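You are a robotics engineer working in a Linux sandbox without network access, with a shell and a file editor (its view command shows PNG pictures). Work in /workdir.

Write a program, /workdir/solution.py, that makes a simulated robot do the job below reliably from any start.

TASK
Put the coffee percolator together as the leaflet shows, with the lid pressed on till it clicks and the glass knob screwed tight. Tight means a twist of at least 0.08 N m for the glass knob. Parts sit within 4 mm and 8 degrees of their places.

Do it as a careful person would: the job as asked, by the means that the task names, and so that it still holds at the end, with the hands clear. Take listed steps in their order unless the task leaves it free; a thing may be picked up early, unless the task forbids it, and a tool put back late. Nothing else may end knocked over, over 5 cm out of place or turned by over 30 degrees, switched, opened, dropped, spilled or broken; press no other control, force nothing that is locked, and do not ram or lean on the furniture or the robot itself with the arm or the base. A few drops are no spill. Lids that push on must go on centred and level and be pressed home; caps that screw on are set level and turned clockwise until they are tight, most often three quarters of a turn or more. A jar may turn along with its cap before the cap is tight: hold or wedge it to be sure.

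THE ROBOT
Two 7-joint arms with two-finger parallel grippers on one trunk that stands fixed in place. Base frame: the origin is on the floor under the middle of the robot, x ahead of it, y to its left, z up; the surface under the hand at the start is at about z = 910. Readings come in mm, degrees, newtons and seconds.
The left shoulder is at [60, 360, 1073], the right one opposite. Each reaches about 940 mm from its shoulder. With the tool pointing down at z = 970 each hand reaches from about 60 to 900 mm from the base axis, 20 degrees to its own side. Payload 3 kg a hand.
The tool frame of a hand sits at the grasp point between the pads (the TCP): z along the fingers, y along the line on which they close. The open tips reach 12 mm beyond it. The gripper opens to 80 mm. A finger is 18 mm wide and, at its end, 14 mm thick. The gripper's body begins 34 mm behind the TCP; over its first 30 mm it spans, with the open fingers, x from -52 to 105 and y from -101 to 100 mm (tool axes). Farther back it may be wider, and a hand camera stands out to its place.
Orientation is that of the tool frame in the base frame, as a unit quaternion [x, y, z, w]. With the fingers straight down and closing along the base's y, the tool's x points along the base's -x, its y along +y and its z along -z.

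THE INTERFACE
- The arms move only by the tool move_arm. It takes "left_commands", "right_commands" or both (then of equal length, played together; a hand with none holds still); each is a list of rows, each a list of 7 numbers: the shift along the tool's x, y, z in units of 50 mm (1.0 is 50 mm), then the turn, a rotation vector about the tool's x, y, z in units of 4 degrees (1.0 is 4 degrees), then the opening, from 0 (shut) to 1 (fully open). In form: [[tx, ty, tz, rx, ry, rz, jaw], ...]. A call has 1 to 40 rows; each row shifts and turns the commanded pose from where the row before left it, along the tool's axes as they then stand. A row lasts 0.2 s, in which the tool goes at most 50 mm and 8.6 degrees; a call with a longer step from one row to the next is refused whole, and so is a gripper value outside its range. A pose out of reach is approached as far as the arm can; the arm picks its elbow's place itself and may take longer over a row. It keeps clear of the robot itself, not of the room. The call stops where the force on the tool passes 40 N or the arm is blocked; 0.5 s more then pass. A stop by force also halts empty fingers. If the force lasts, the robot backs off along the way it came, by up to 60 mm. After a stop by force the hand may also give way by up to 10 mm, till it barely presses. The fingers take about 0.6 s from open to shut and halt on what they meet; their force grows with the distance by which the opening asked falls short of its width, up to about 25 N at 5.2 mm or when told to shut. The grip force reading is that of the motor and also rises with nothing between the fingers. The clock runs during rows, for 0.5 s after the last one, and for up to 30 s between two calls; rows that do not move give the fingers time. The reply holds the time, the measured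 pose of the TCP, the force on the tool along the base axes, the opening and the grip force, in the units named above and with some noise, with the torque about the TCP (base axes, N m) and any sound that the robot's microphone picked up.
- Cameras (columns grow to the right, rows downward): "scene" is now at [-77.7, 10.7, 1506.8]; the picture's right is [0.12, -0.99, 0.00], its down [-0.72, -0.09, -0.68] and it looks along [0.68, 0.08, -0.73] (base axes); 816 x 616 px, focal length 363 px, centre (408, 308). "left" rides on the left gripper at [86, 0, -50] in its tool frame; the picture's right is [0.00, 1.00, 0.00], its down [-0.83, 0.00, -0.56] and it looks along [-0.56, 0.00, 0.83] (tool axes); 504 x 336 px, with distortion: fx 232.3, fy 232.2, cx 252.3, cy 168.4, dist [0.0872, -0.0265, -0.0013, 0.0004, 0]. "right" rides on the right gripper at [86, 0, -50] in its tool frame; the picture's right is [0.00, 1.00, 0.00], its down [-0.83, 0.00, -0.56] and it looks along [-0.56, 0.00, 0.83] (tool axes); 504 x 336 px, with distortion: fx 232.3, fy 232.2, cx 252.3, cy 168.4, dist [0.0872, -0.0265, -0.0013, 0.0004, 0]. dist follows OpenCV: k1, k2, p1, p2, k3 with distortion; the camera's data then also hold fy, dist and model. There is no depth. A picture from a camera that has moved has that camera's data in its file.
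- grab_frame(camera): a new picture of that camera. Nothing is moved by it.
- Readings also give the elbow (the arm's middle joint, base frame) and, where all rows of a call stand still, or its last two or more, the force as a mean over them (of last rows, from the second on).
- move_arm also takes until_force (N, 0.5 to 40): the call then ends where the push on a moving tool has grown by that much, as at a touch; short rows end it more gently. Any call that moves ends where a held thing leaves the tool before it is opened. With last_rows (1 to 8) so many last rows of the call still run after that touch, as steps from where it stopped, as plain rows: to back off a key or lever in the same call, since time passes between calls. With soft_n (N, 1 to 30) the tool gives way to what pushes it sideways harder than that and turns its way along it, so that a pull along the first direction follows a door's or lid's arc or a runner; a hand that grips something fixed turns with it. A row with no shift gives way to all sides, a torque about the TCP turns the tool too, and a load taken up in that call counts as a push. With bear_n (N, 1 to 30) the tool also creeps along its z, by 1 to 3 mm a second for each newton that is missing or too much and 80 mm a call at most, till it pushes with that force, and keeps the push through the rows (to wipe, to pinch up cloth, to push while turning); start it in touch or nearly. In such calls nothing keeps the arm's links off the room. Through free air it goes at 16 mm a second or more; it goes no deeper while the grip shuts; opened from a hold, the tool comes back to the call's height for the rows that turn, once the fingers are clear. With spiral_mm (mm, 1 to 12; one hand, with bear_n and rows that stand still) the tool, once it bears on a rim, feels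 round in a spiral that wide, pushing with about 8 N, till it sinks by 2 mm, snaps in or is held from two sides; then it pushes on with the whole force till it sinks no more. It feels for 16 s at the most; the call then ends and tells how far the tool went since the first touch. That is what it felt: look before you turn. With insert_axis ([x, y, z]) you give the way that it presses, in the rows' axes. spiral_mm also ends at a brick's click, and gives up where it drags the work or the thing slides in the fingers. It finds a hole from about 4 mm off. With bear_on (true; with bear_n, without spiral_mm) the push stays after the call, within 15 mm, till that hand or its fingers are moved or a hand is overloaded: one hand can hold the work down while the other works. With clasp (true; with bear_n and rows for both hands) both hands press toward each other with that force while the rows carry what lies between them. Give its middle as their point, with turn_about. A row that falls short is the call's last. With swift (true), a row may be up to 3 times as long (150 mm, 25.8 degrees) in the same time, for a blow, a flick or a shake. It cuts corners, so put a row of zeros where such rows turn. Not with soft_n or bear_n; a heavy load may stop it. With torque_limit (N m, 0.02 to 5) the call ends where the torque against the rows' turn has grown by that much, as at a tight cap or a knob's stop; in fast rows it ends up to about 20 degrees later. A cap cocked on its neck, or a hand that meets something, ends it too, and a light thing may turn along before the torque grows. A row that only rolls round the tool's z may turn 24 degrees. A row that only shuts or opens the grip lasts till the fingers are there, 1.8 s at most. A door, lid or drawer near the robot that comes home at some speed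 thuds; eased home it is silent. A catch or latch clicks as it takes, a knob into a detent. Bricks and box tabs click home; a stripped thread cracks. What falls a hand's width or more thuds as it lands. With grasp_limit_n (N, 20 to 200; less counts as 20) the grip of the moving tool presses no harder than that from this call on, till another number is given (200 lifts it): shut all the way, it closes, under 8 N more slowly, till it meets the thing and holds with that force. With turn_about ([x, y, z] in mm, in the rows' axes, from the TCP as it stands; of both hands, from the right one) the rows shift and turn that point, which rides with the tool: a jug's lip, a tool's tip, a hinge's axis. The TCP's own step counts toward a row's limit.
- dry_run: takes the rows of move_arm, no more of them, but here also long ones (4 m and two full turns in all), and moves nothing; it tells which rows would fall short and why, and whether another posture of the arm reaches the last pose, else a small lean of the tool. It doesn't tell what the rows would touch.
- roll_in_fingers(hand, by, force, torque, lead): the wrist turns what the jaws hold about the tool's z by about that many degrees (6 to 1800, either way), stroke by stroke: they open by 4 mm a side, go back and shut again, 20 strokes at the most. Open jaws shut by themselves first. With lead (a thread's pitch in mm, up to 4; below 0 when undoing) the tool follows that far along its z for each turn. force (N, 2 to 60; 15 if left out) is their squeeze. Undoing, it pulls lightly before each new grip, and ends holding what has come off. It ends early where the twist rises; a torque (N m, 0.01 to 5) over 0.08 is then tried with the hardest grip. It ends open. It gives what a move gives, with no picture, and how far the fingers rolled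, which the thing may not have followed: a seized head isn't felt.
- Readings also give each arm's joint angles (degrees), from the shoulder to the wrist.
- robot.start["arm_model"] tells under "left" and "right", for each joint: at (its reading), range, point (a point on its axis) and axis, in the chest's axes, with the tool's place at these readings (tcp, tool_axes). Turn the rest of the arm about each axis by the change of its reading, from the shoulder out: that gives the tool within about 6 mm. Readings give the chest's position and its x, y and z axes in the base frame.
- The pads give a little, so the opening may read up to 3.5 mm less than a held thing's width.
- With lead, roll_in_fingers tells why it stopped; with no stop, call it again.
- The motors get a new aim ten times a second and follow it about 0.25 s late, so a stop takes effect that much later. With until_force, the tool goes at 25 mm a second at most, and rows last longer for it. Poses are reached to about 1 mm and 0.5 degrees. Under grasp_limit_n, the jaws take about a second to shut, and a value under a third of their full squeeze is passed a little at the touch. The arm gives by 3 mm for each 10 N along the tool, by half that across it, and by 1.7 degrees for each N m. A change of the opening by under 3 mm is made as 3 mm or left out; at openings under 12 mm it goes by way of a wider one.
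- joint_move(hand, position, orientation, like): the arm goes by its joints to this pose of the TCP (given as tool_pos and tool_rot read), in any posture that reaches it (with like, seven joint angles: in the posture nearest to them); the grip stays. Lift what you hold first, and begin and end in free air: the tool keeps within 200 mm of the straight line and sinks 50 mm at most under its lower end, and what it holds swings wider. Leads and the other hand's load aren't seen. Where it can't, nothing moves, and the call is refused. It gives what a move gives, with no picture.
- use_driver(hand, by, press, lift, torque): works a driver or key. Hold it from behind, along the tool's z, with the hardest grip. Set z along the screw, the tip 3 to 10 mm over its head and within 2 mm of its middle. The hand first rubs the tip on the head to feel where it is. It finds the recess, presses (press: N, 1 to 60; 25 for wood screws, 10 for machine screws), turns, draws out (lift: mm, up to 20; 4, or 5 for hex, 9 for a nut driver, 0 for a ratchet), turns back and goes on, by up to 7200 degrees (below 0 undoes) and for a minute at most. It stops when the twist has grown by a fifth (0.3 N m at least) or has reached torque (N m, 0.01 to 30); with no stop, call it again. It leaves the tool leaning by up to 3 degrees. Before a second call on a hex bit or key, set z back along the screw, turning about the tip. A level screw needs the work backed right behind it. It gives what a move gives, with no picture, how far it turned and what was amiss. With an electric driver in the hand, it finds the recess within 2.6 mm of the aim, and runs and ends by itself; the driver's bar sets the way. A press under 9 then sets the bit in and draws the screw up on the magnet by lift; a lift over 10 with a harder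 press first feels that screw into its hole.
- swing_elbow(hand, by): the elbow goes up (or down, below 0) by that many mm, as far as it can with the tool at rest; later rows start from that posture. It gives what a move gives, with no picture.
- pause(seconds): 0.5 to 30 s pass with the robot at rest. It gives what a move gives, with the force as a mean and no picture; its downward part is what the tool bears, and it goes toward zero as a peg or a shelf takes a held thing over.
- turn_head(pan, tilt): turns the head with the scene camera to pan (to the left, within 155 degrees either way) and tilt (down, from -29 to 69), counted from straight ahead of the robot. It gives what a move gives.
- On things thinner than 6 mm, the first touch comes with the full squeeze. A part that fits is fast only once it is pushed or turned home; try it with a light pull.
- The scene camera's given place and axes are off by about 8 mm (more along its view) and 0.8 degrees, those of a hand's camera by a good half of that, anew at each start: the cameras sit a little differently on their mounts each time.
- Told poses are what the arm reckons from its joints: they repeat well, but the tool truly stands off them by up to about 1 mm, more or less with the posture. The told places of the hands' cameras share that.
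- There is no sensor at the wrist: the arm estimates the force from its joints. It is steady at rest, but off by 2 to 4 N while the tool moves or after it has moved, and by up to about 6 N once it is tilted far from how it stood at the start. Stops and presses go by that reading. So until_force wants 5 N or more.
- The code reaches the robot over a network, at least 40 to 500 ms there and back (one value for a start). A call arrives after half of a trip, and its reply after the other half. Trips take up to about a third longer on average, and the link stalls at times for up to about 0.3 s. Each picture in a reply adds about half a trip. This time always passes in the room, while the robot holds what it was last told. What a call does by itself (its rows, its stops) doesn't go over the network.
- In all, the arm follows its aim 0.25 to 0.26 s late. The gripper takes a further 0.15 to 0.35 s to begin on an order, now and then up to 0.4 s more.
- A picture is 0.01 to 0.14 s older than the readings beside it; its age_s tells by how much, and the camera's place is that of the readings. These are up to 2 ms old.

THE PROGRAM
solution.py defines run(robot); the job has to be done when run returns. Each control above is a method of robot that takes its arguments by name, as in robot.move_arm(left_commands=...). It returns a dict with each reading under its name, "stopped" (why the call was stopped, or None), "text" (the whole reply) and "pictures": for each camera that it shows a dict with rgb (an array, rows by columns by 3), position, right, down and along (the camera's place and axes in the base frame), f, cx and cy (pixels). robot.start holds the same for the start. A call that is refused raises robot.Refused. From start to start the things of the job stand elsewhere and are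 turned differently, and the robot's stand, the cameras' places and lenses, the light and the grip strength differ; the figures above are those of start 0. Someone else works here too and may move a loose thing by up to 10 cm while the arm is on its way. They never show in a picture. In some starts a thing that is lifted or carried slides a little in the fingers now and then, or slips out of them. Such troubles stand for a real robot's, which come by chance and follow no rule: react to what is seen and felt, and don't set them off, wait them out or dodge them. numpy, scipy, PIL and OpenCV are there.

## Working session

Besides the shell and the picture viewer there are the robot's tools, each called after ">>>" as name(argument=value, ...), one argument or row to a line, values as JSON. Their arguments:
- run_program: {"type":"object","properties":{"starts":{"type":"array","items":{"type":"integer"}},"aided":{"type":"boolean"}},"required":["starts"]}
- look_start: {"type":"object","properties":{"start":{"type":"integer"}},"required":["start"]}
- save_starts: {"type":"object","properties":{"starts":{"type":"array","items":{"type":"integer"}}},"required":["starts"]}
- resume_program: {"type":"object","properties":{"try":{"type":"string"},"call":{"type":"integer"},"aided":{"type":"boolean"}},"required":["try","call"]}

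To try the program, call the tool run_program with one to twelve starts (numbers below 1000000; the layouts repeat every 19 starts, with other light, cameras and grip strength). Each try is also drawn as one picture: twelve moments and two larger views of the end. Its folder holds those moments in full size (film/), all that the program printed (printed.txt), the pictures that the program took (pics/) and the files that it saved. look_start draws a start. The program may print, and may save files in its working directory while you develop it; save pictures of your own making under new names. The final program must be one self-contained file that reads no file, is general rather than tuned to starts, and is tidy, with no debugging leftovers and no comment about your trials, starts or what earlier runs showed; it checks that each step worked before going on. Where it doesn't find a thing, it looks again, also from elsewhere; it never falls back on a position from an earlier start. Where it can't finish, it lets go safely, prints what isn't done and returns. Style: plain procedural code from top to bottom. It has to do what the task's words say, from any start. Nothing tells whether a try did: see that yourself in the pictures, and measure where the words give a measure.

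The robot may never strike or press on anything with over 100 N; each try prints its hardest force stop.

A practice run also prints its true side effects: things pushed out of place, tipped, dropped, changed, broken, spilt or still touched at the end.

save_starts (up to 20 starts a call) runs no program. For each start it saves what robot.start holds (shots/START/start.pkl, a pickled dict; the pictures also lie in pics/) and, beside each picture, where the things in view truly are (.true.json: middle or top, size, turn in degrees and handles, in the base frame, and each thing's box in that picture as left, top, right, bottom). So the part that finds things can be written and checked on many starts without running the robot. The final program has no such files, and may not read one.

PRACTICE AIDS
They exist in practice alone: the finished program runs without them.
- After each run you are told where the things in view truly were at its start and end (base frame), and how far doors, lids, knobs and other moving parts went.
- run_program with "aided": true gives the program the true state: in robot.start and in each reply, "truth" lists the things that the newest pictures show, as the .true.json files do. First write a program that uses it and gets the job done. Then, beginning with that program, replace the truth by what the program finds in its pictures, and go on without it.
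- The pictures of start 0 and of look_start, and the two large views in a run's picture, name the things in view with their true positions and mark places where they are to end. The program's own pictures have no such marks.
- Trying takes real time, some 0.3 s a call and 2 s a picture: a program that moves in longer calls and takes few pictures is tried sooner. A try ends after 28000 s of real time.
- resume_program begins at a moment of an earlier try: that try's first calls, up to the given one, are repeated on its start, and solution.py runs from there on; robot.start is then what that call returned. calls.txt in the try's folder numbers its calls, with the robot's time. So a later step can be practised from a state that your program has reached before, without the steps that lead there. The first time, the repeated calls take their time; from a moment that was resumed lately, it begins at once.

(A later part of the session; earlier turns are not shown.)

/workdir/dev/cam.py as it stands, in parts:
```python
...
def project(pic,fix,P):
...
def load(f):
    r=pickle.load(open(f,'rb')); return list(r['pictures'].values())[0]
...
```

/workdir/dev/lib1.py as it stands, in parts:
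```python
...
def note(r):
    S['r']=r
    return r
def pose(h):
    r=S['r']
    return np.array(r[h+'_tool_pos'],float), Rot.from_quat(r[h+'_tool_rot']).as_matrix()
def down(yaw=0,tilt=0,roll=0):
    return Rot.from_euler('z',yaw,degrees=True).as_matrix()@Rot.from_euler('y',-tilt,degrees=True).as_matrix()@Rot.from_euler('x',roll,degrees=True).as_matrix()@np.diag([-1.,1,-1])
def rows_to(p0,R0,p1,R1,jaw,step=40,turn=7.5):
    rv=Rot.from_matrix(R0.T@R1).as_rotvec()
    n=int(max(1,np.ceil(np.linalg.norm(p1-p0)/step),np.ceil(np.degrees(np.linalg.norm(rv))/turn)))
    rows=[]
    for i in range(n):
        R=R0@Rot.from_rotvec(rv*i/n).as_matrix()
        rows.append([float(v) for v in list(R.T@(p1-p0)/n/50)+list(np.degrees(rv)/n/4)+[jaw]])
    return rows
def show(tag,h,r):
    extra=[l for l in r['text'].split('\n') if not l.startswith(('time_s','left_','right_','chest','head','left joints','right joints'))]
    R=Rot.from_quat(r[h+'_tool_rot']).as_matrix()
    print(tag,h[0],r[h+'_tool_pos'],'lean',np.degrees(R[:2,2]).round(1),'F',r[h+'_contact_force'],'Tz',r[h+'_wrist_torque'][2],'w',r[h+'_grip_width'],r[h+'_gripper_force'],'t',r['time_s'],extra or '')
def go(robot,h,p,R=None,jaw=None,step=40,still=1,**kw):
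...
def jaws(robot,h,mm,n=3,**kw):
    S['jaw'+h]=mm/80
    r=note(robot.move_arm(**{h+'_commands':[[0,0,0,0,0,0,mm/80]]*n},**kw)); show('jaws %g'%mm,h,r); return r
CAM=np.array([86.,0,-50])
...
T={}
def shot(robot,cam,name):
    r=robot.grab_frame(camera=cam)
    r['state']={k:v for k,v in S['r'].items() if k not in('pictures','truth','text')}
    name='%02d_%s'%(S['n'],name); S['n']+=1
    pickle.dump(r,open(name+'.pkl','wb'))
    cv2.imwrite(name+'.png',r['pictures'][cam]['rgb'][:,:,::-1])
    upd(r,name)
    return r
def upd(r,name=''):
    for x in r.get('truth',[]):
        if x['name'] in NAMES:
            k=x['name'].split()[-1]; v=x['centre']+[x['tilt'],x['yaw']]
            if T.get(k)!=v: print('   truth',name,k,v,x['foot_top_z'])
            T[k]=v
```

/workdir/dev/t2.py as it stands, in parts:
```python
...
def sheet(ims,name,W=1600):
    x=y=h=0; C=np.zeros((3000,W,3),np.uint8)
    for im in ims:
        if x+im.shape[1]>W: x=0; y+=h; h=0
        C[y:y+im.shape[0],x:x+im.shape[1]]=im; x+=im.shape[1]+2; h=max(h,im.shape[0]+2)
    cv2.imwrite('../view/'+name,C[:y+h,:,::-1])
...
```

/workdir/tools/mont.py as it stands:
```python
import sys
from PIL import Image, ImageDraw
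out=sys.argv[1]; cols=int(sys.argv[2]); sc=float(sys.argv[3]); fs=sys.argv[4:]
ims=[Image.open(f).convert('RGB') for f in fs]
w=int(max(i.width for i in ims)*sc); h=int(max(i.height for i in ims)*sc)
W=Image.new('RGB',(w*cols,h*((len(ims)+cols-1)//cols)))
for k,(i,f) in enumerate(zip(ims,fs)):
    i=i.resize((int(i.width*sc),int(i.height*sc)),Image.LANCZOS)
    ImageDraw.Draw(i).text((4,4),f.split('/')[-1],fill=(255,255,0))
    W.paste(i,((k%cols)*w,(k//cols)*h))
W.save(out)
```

>>> resume_program(
  try="006_start0",
  call=163,
  aided=true,
)

```text
start 0: the program ran to its end; ended at 316 s after 48 calls; force stops 0; side effects: perc knob is still touched; perc pot is still touched; picture: runs/009_start0/film.png
truly, at the start (base frame, mm): percolator pot middle [608.0, 112.0, 977.0], turned -87.0 degrees; pump stem middle [489.0, 153.0, 976.0], turned -97.0 degrees; basket spring middle [600.0, 417.0, 918.0], turned 87.0 degrees; coffee basket middle [558.0, 308.0, 933.0], turned 37.0 degrees; spreader plate middle [465.0, 24.0, 918.0], turned 37.0 degrees; percolator lid middle [631.0, -68.0, 925.0], turned -105.0 degrees; glass knob middle [526.0, -175.0, 925.0], turned -79.0 degrees; monday lid of the morning pill organizer middle [745.0, 342.0, 936.0], turned to -0.0 degrees (shut 0.0, open 110.0); sunday lid of the morning pill organizer middle [745.0, 378.0, 936.0], turned to -0.0 degrees (shut 0.0, open 110.0); tuesday lid of the morning pill organizer middle [745.0, 306.0, 936.0], turned to -0.0 degrees (shut 0.0, open 110.0); wednesday lid of the morning pill organizer middle [745.0, 270.0, 936.0], turned to -0.0 degrees (shut 0.0, open 110.0); thursday lid of the morning pill organizer middle [745.0, 234.0, 936.0], turned to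 -0.0 degrees (shut 0.0, open 110.0); morning pill organizer middle [750.0, 270.0, 922.0], turned -90.0 degrees; friday lid of the morning pill organizer middle [745.0, 198.0, 936.0], turned to -0.0 degrees (shut 0.0, open 110.0); saturday lid of the morning pill organizer middle [745.0, 162.0, 936.0], turned to -0.0 degrees (shut 0.0, open 110.0); percolator leaflet middle [580.0, 684.0, 1043.0], turned -87.0 degrees
truly, at the end (base frame, mm): percolator pot middle [603.0, 113.0, 978.0], turned 142.0 degrees; percolator lid middle [605.0, 111.0, 1055.0], turned 97.0 degrees; glass knob middle [605.0, 111.0, 1078.0], turned 124.0 degrees; saturday lid of the morning pill organizer middle [745.0, 162.0, 936.0], turned to -0.0 degrees (shut 0.0, open 110.0); friday lid of the morning pill organizer middle [745.0, 198.0, 936.0], turned to -0.0 degrees (shut 0.0, open 110.0); thursday lid of the morning pill organizer middle [745.0, 234.0, 936.0], turned to -0.0 degrees (shut 0.0, open 110.0); morning pill organizer middle [750.0, 270.0, 922.0], turned -90.0 degrees; thermometer button middle [740.0, 14.0, 933.0], slid to -0.0 (shut 0.0, open 4.0); tuesday lid of the morning pill organizer middle [745.0, 306.0, 936.0], turned to -0.0 degrees (shut 0.0, open 110.0); probe thermometer middle [740.0, -75.0, 920.0], turned -90.0 degrees; monday lid of the morning pill organizer middle [745.0, 342.0, 936.0], turned to -0.0 degrees (shut 0.0, open 110.0); pink tablet middle [820.0, 200.0, 913.0], turned -50.0 degrees; sunday lid of the morning pill organizer middle [745.0, 378.0, 936.0], turned to -0.0 degrees (shut 0.0, open 110.0); milk pitcher middle [916.0, 98.0, 980.0], turned -140.0 degrees; cream pitcher middle [906.0, -72.0, 960.0], turned -140.0 degrees; mug middle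 [911.0, 294.0, 958.0], turned -120.0 degrees
truly, parts that move: monday lid of the morning pill organizer turns from 0 (shut) to 110 (open) degrees: -0 at the start, -0 to -0 on the way, -0 at the end; sunday lid of the morning pill organizer turns from 0 (shut) to 110 (open) degrees: -0 at the start, -0 to -0 on the way, -0 at the end; tuesday lid of the morning pill organizer turns from 0 (shut) to 110 (open) degrees: -0 at the start, -0 to -0 on the way, -0 at the end; wednesday lid of the morning pill organizer turns from 0 (shut) to 110 (open) degrees: -0 at the start, -0 to -0 on the way, -0 at the end; thursday lid of the morning pill organizer turns from 0 (shut) to 110 (open) degrees: -0 at the start, -0 to -0 on the way, -0 at the end; friday lid of the morning pill organizer turns from 0 (shut) to 110 (open) degrees: -0 at the start, -0 to -0 on the way, -0 at the end; saturday lid of the morning pill organizer turns from 0 (shut) to 110 (open) degrees: -0 at the start, -0 to -0 on the way, -0 at the end; thermometer button slides from 0 (shut) to 4 (open) mm: -0 at the start, -0 to -0 on the way, -0 at the end
.4 -0.4] F [0.1, -0.2, -1.0] Tz 0.26 w 32.8 25.1 t 299.4 
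       [('pot', [603.0, 113.0, 977.0], 142.0), ('lid', [605.0, 111.0, 1055.0], 115.0), ('knob', [605.0, 111.0, 1078.0], 142.0)] rel 1.0 LF [1.09, 1.26, 1.01]
turn r [605.4, 112.3, 1084.6] lean [-0.4 -0.5] F [-0.7, -1.4, -0.4] Tz 0.24 w 32.8 25.0 t 301.1 
       [('pot', [603.0, 113.0, 978.0], 142.0), ('lid', [605.0, 111.0, 1055.0], 113.0), ('knob', [605.0, 111.0, 1078.0], 140.0)] rel 1.0 LF [0.97, 1.58, 0.79]
turn r [605.7, 112.4, 1084.7] lean [-0.5 -0.5] F [-1.1, -2.1, -0.9] Tz 0.18 w 32.8 24.7 t 302.9 
       [('pot', [603.0, 113.0, 978.0], 142.0), ('lid', [605.0, 111.0, 1055.0], 111.0), ('knob', [605.0, 111.0, 1078.0], 138.0)] rel 1.0 LF [1.21, 1.42, 1.03]
turn r [605.7, 112.4, 1084.6] lean [-0.5 -0.5] F [-1.7, -1.0, -0.4] Tz 0.21 w 32.8 25.4 t 304.7 
       [('pot', [603.0, 113.0, 978.0], 142.0), ('lid', [605.0, 111.0, 1055.0], 109.0), ('knob', [605.0, 111.0, 1078.0], 136.0)] rel 1.0 LF [1.3, 1.14, 1.23]
turn r [605.7, 112.4, 1084.6] lean [-0.5 -0.5] F [-1.9, -1.2, 0.7] Tz 0.14 w 32.8 24.8 t 306.5 
       [('pot', [603.0, 113.0, 978.0], 142.0), ('lid', [605.0, 111.0, 1055.0], 107.0), ('knob', [605.0, 111.0, 1078.0], 134.0)] rel 1.0 LF [1.34, 1.13, 0.99]
turn r [605.8, 112.4, 1084.6] lean [-0.4 -0.6] F [-0.1, -0.7, 1.0] Tz 0.28 w 32.8 24.7 t 308.3 
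       [('pot', [603.0, 113.0, 978.0], 142.0), ('lid', [605.0, 111.0, 1055.0], 105.0), ('knob', [605.0, 111.0, 1078.0], 132.0)] rel 1.0 LF [1.23, 0.74, 1.85]
turn r [605.8, 112.4, 1084.6] lean [-0.3 -0.5] F [-1.2, -0.8, 0.9] Tz 0.22 w 32.8 24.7 t 310.0 
       [('pot', [603.0, 113.0, 978.0], 142.0), ('lid', [605.0, 111.0, 1055.0], 103.0), ('knob', [605.0, 111.0, 1078.0], 130.0)] rel 1.0 LF [1.24, 0.85, 1.7]
turn r [605.4, 112.2, 1084.5] lean [-0.3 -0.5] F [-0.2, -1.6, -0.3] Tz 0.19 w 32.8 25.3 t 311.8 
       [('pot', [603.0, 113.0, 978.0], 142.0), ('lid', [605.0, 111.0, 1055.0], 101.0), ('knob', [605.0, 111.0, 1078.0], 128.0)] rel 1.0 LF [1.2, 0.8, 1.35]
turn r [605.6, 112.4, 1084.6] lean [-0.4 -0.6] F [-0.6, -0.2, 0.2] Tz 0.18 w 32.8 25.0 t 313.6 
       [('pot', [603.0, 113.0, 978.0], 142.0), ('lid', [605.0, 111.0, 1055.0], 99.0), ('knob', [605.0, 111.0, 1078.0], 126.0)] rel 1.0 LF [1.21, 0.84, 1.16]
turn r [605.8, 112.3, 1084.6] lean [-0.5 -0.6] F [-2.4, -0.9, 0.1] Tz 0.19 w 32.8 25.4 t 315.4 
       [('pot', [603.0, 113.0, 978.0], 142.0), ('lid', [605.0, 111.0, 1055.0], 97.0), ('knob', [605.0, 111.0, 1078.0], 124.0)] rel 1.0 LF [1.59, 0.47, 1.46]
```

```bash
cd /workdir/runs/009_start0; grep -v '   truth' printed.txt | head -14| cut -c1-400;  python3 ../../tools/mont.py ../../view/a.png 3 0.8 00*.png 01*.png 04*.png
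```

```text
go [ 492.3  278.8 1125. ] l [491.8, 278.9, 1124.9] lean [ 25.4 -35.9] F [-0.6, 0.6, 1.3] Tz 0.18 w 0.0 18.5 t 201.8 
go [ 526.7  229.7 1035. ] l [526.9, 229.8, 1034.3] lean [ 25.3 -35.9] F [0.2, -0.5, 1.5] Tz 0.22 w 0.0 17.9 t 203.2 
go [564.6 175.6 995. ] l [564.0, 175.1, 995.0] lean [ 24.7 -36.1] F [-1.7, 0.8, 1.4] Tz 0.24 w 0.0 18.4 t 207.4 
       [('pot', [606.0, 113.0, 978.0], -90.0), ('lid', [606.0, 115.0, 1055.0], -105.0), ('knob', [606.0, 115.0, 1082.0], -78.0)] rel 1.0 LF [-1.64, 0.79, 1.31]
roll r [607.6, 114.2, 1084.3] lean [-0.5 -0.5] F [0.7, 1.2, -1.0] Tz 0.11 w 50.0 0.1 t 236.3 ['fingers rolled: 360.0', 'strokes: 3']
       [('pot', [606.0, 112.0, 977.0], -109.0), ('lid', [607.0, 114.0, 1055.0], -124.0), ('knob', [607.0, 114.0, 1078.0], -79.0)] rel 343.0 LF [0.53, -0.39, 0.14]
roll r [606.7, 113.3, 1084.6] lean [-0.4 -0.6] F [0.7, 1.2, -0.9] Tz 0.07 w 50.8 0.0 t 262.3 ['fingers rolled: 122.0', 'strokes: 3', 'stopped: the twist at the wrist rose to the torque asked for']
       [('pot', [605.0, 114.0, 977.0], 148.0), ('lid', [607.0, 113.0, 1055.0], 131.0), ('knob', [607.0, 113.0, 1078.0], 158.0)] rel 1.0 LF [0.13, -2.13, 1.82]
roll r [605.9, 113.2, 1084.9] lean [-0.5 -0.4] F [0.6, 1.6, 0.6] Tz 0.0 w 50.6 0.1 t 275.4 ['fingers rolled: 2.0', 'strokes: 2', 'stopped: the twist at the wrist rose to the torque asked for']
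       [('pot', [604.0, 114.0, 977.0], 145.0), ('lid', [606.0, 112.0, 1055.0], 126.0), ('knob', [606.0, 112.0, 1078.0], 153.0)] rel 1.0 LF [0.6, -1.79, 1.87]
roll r [605.4, 112.9, 1084.6] lean [-0.4 -0.4] F [1.6, 1.6, -0.6] Tz 0.07 w 50.8 0.1 t 288.5 ['fingers rolled: 2.0', 'strokes: 2', 'stopped: the twist at the wrist rose to the torque asked for']
       [('pot', [604.0, 113.0, 977.0], 145.0), ('lid', [605.0, 111.0, 1055.0], 125.0), ('knob', [605.0, 111.0, 1078.0], 152.0)] rel 1.0 LF [-0.23, -0.21, 1.34]
jaws 0 r [605.4, 112.9, 1084.5] lean [-0.4 -0.4] F [1.6, 1.5, -0.6] Tz 0.08 w 32.8 25.0 t 290.5 
       [('pot', [603.0, 113.0, 977.0], 145.0), ('lid', [605.0, 111.0, 1055.0], 125.0), ('knob', [605.0, 111.0, 1078.0], 152.0)] rel 1.0 LF [-0.27, -0.21, 1.31]
```

View /workdir/view/a.png

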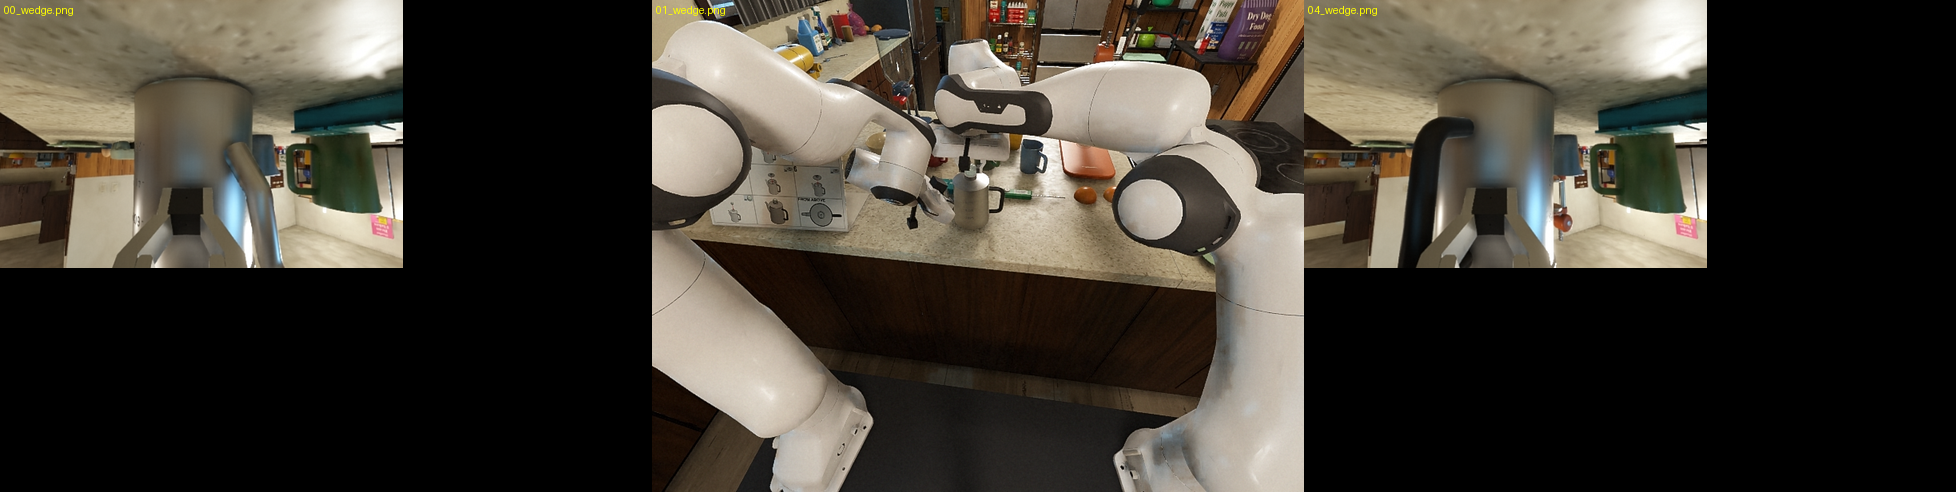

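```bash
cd /workdir; cat > dev/e9.py <<'E'
def run(robot):
    note(robot.start); upd(robot.start)
    D=down(); h='left'
    aim=list(pose(h))
    def mv(p,R=None,step=40,still=0,**kw):
        R=aim[1] if R is None else R; p=np.array(p,float)
        r=note(robot.move_arm(left_commands=rows_to(aim[0],aim[1],p,R,1,step)+[[0]*6+[1]]*still,**kw)); aim[:]=p,R
        q,Q=pose(h); return q-p,np.degrees(Rot.from_matrix(Q@R.T).as_rotvec())
    rng=np.random.default_rng(0)
    out=[]
    for i in range(5):
        p=np.array([560,250,1200])+rng.uniform(-60,60,3)*[1,1,.2]
        e,w=mv(p,down(rng.uniform(-30,30))); s='big %s %s'%(e.round(1),w.round(1))
        off=np.zeros(3)
        for k in range(3):
            off-=e+off*0 if k==0 else (e+off); p=p-[0,0,3]
            e,w=mv(p+off,step=2); s+=' | %s %s'%((e+off).round(1),w.round(1)[:2])
        e,w=mv(p+off-[0,0,25],step=2,until_force=6); s+=' || %s %s'%((e+off).round(1),w.round(1)[:2])
        print(s)
    go(robot,'left',[450,190,1230],D,jaw=0.25)
    R=down(90,56)
    go(robot,'right',np.array([430,-110,1300])-R@CAM,R,still=2); shot(robot,'right','hand_side')
    go(robot,'left',[450,190,1230],down(-90),jaw=0.25,still=2); shot(robot,'right','hand_front')
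    go(robot,'left',[450,190,1230],down(-90),jaw=1,still=3); shot(robot,'right','hand_front_open')
    go(robot,'right',[400,-400,1290],D)
    x,y=T['pot'][:2]; y+=1.5
    R=down(-90)
    go(robot,h,[x+49,y,1200],R,jaw=0.3); go(robot,h,[x+49,y,1070],R); shot(robot,h,'rim'); go(robot,h,[x+49,y,1033],R,step=10,until_force=8)
    jaws(robot,h,0); shot(robot,h,'rim_held')
    go(robot,h,[x+49,y+30,1033],R,step=8); shot(robot,h,'rim_drag')
    go(robot,h,[x+49+25,y+30,1033],R,step=8); shot(robot,h,'rim_drag')
    go(robot,h,[x+49-20,y+40,1033],R,step=8); shot(robot,h,'rim_drag')
    r=note(robot.pause(seconds=1)); show('pause',h,r)
    go(robot,h,[x+49-20,y+40,1045],R,step=4); shot(robot,h,'rim_lift')
    r=note(robot.pause(seconds=1)); show('pause',h,r)
    go(robot,h,[x+49+10,y+70,1045],R,step=8); shot(robot,h,'rim_lift')
    go(robot,h,[x+49+10,y+70,1033],R,step=4); jaws(robot,h,24); go(robot,h,[x+49+10,y+70,1133],R); shot(robot,h,'rim_done')
E
cat dev/lib1.py dev/e9.py > solution.py
```

```text
(no output)
```

>>> run_program(
  starts=[0],
  aided=true,
)

```text
start 0: the program ran to its end; ended at 78 s after 55 calls; force stops 1, the hardest at 46 N; side effects: none; picture: runs/010_start0/film.png
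truly, at the start (base frame, mm): percolator pot middle [608.0, 112.0, 977.0], turned -87.0 degrees; pump stem middle [489.0, 153.0, 976.0], turned -97.0 degrees; basket spring middle [600.0, 417.0, 918.0], turned 87.0 degrees; coffee basket middle [558.0, 308.0, 933.0], turned 37.0 degrees; spreader plate middle [465.0, 24.0, 918.0], turned 37.0 degrees; percolator lid middle [631.0, -68.0, 925.0], turned -105.0 degrees; glass knob middle [526.0, -175.0, 925.0], turned -79.0 degrees; monday lid of the morning pill organizer middle [745.0, 342.0, 936.0], turned to -0.0 degrees (shut 0.0, open 110.0); sunday lid of the morning pill organizer middle [745.0, 378.0, 936.0], turned to -0.0 degrees (shut 0.0, open 110.0); tuesday lid of the morning pill organizer middle [745.0, 306.0, 936.0], turned to -0.0 degrees (shut 0.0, open 110.0); wednesday lid of the morning pill organizer middle [745.0, 270.0, 936.0], turned to -0.0 degrees (shut 0.0, open 110.0); thursday lid of the morning pill organizer middle [745.0, 234.0, 936.0], turned to -0.0 degrees (shut 0.0, open 110.0); morning pill organizer middle [750.0, 270.0, 922.0], turned -90.0 degrees; friday lid of the morning pill organizer middle [745.0, 198.0, 936.0], turned to -0.0 degrees (shut 0.0, open 110.0); saturday lid of the morning pill organizer middle [745.0, 162.0, 936.0], turned to -0.0 degrees (shut 0.0, open 110.0); percolator leaflet middle [580.0, 684.0, 1043.0], turned -87.0 degrees
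truly, at the end (base frame, mm): percolator pot middle [634.0, 41.0, 977.0], turned -89.0 degrees; pump stem middle [489.0, 153.0, 976.0], turned -97.0 degrees; basket spring middle [600.0, 417.0, 918.0], turned 87.0 degrees; coffee basket middle [558.0, 308.0, 933.0], turned 37.0 degrees; spreader plate middle [465.0, 24.0, 918.0], turned 37.0 degrees; percolator lid middle [631.0, -68.0, 925.0], turned -105.0 degrees; glass knob middle [526.0, -175.0, 925.0], turned -79.0 degrees; friday lid of the morning pill organizer middle [745.0, 198.0, 936.0], turned to -0.0 degrees (shut 0.0, open 110.0); saturday lid of the morning pill organizer middle [745.0, 162.0, 936.0], turned to -0.0 degrees (shut 0.0, open 110.0); thursday lid of the morning pill organizer middle [745.0, 234.0, 936.0], turned to -0.0 degrees (shut 0.0, open 110.0); wednesday lid of the morning pill organizer middle [745.0, 270.0, 936.0], turned to -0.0 degrees (shut 0.0, open 110.0); tuesday lid of the morning pill organizer middle [745.0, 306.0, 936.0], turned to -0.0 degrees (shut 0.0, open 110.0); morning pill organizer middle [750.0, 270.0, 922.0], turned -90.0 degrees; monday lid of the morning pill organizer middle [745.0, 342.0, 936.0], turned to -0.0 degrees (shut 0.0, open 110.0); pink tablet middle [820.0, 200.0, 913.0], turned -50.0 degrees; thermometer button middle [740.0, 14.0, 933.0], slid to -0.0 (shut 0.0, open 4.0)
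truly, parts that move: monday lid of the morning pill organizer turns from 0 (shut) to 110 (open) degrees: -0 at the start, -0 to -0 on the way, -0 at the end; sunday lid of the morning pill organizer turns from 0 (shut) to 110 (open) degrees: -0 at the start, -0 to -0 on the way, -0 at the end; tuesday lid of the morning pill organizer turns from 0 (shut) to 110 (open) degrees: -0 at the start, -0 to -0 on the way, -0 at the end; wednesday lid of the morning pill organizer turns from 0 (shut) to 110 (open) degrees: -0 at the start, -0 to -0 on the way, -0 at the end; thursday lid of the morning pill organizer turns from 0 (shut) to 110 (open) degrees: -0 at the start, -0 to -0 on the way, -0 at the end; friday lid of the morning pill organizer turns from 0 (shut) to 110 (open) degrees: -0 at the start, -0 to -0 on the way, -0 at the end; saturday lid of the morning pill organizer turns from 0 (shut) to 110 (open) degrees: -0 at the start, -0 to -0 on the way, -0 at the end; thermometer button slides from 0 (shut) to 4 (open) mm: -0 at the start, -0 to -0 on the way, -0 at the end
0.5] lean [ 0.2 -0.1] F [-1.2, 1.2, 0.9] Tz 0.11 w 23.9 0.0 t 56.3 
go [ 657.   113.5 1070. ] l [656.8, 112.7, 1070.5] lean [0.2 0. ] F [-1.0, -0.3, -0.5] Tz 0.18 w 23.9 0.0 t 57.9 
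   truth 03_rim pot [637.0, 65.0, 977.0, 0, -87.0] [910.0, 1045.0]
go [ 657.   113.5 1033. ] l [656.6, 112.7, 1058.1] lean [0. 0.] F [-0.2, 0.8, -0.1] Tz 0.13 w 23.9 0.2 t 59.7 ["stopped in row 3 (left hand): the force on the tool changed by as much as was asked; the commanded pose now lies on the row's line, as far along as the tool got"]
jaws 0 l [656.6, 112.8, 1058.1] lean [0. 0.] F [-0.7, 0.8, -0.8] Tz 0.12 w 0.0 19.5 t 61.3 
   truth 04_rim_held pot [637.0, 66.0, 977.0, 0, -87.0] [910.0, 1045.0]
go [ 657.   143.5 1033. ] l [661.3, 145.6, 1054.9] lean [ 1.4 -0.7] F [1.6, 4.4, 34.8] Tz 0.23 w 0.0 19.2 t 63.3 
   truth 05_rim_drag pot [640.0, 83.0, 988.0, 14, -86.0] [897.0, 1079.0]
go [ 682.   143.5 1033. ] l [665.5, 144.3, 1051.6] lean [ 1.5 -1. ] F [-0.2, 0.7, -2.4] Tz 0.14 w 0.0 18.9 t 64.5 ['stops so far: 1, the hardest at 46 N', 'stopped in row 2 (left hand): the force on the tool passed its limit at 46 N (the readings are from after the stop); the commanded pose is now the measured one']
   truth 06_rim_drag pot [636.0, 44.0, 979.0, 2, -80.0] [909.0, 1049.0]
go [ 637.   153.5 1033. ] l [637.2, 154.0, 1035.5] lean [0.2 0.1] F [-0.8, -0.3, -0.4] Tz 0.04 w 0.0 0.1 t 66.5 ['stops so far: 1, the hardest at 46 N']
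   truth 07_rim_drag pot [634.0, 41.0, 977.0, 0, -89.0] [910.0, 1045.0]
pause l [637.2, 154.9, 1035.7] lean [0.1 0.1] F [-0.7, -0.2, -0.6] Tz 0.09 w 0.0 0.1 t 68.2 ['stops so far: 1, the hardest at 46 N']
go [ 637.   153.5 1045. ] l [637.1, 153.2, 1044.5] lean [0.1 0.1] F [-1.4, 0.9, -2.3] Tz 0.03 w 0.0 0.0 t 69.7 ['stops so far: 1, the hardest at 46 N']
pause l [637.0, 153.2, 1044.5] lean [0.1 0.1] F [-1.4, 0.9, -2.3] Tz 0.03 w 0.0 0.0 t 71.4 ['stops so far: 1, the hardest at 46 N']
go [ 667.   183.5 1045. ] l [667.0, 182.5, 1045.2] lean [0.1 0.1] F [-4.0, -0.1, -1.5] Tz 0.08 w 0.0 0.0 t 73.5 ['stops so far: 1, the hardest at 46 N']
go [ 667.   183.5 1033. ] l [667.5, 183.6, 1032.9] lean [0.1 0.1] F [-0.1, 0.0, -0.7] Tz 0.2 w 0.0 0.0 t 75.2 ['stops so far: 1, the hardest at 46 N']
jaws 24 l [667.4, 183.6, 1033.0] lean [0.1 0.1] F [-0.1, 0.0, -0.7] Tz 0.2 w 23.9 0.1 t 76.8 ['stops so far: 1, the hardest at 46 N']
go [ 667.   183.5 1133. ] l [666.9, 183.7, 1133.3] lean [-0.3 -0. ] F [-0.6, 0.3, -0.7] Tz 0.02 w 23.9 0.1 t 78.2 ['stops so far: 1, the hardest at 46 N']
```

```bash
cd /workdir/runs/010_start0; sed -n 8,12p printed.txt; cd ../../dev; cat > t3.py <<'E'
from t2 import *
d='../runs/010_start0/'
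def side2(pic,fix,c,half,z0,z1,sc):
    a=np.arange(-half,half,1/sc); zs=np.arange(z1,z0,-1/sc)
    P=np.array([c[0],c[1],c[2]])+a[None,:,None]*np.array([1,0,0])+zs[:,None,None]*np.array([0,0,1])
    uv=project(pic,fix,P).astype(np.float32)
    im=cv2.remap(pic['rgb'],uv[...,0],uv[...,1],cv2.INTER_CUBIC)
    im=np.clip(255*(im/255.)**0.6,0,255).astype(np.uint8)
    for z in range(z0,z1,20):
        y=int((z1-z)*sc); cv2.putText(im,str(z),(2,y+4),0,0.4,(255,0,0))
        for x in range(-half,half,20): cv2.circle(im,(int((x+half)*sc),y),1,(255,0,0) if x else (0,255,0),-1)
    return im
sheet([side2(load(d+n+'.pkl'),FR,(450,190,1230),140,-20,220,2.7) for n in ('00_hand_side','01_hand_front')],'a.png')
E
python3 t3.py
```

```text
big [-0.1 -0.7  0.1] [ 0.3  0.1 -0.3] | [-0.1  0.2  0. ] [0. 0.] | [ 0.1  0.3 -0.6] [0. 0.] | [-0.1  0.2 -0.4] [0.  0.1] || [0.2 0.  0.7] [0.  0.1]
big [-0.6 -0.3  0.5] [-0.2 -0.1  0.4] | [ 0.8 -0.4 -0.1] [-0.2 -0.3] | [-0.1  0.4  0.3] [-0.2 -0.3] | [-0.5  0.4 -0.6] [-0.2 -0.1] || [-0.2  0.3 -0.4] [-0.2 -0.1]
big [ 0.4 -0.4  0.1] [ 0.1 -0.  -0.4] | [ 0.2 -0.3  0.9] [ 0.1 -0. ] | [-0.   0.4 -0.9] [ 0.1 -0. ] | [ 0.1 -0.6  0. ] [0. 0.] || [-0.  -0.5  0.5] [ 0.1 -0. ]
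big [-0.6 -0.4  0.7] [0.2 0.1 0.2] | [ 0.7 -0.2 -0.1] [ 0.1 -0. ] | [-0.3  0.6 -0. ] [ 0.1 -0. ] | [-0.4 -0.5  0.1] [0.1 0.1] || [-0.2 -0.8  0.3] [0.1 0.1]
big [ 0. -1.  1.] [ 0.1 -0.   0.2] | [ 0.2  0.7 -0.1] [ 0.2 -0. ] | [ 0.1 -0.5  0.5] [ 0.2 -0. ] | [ 0.  -0.5 -0.8] [ 0.2 -0. ] || [-0.3  0.  -0.3] [ 0.2 -0. ]
```

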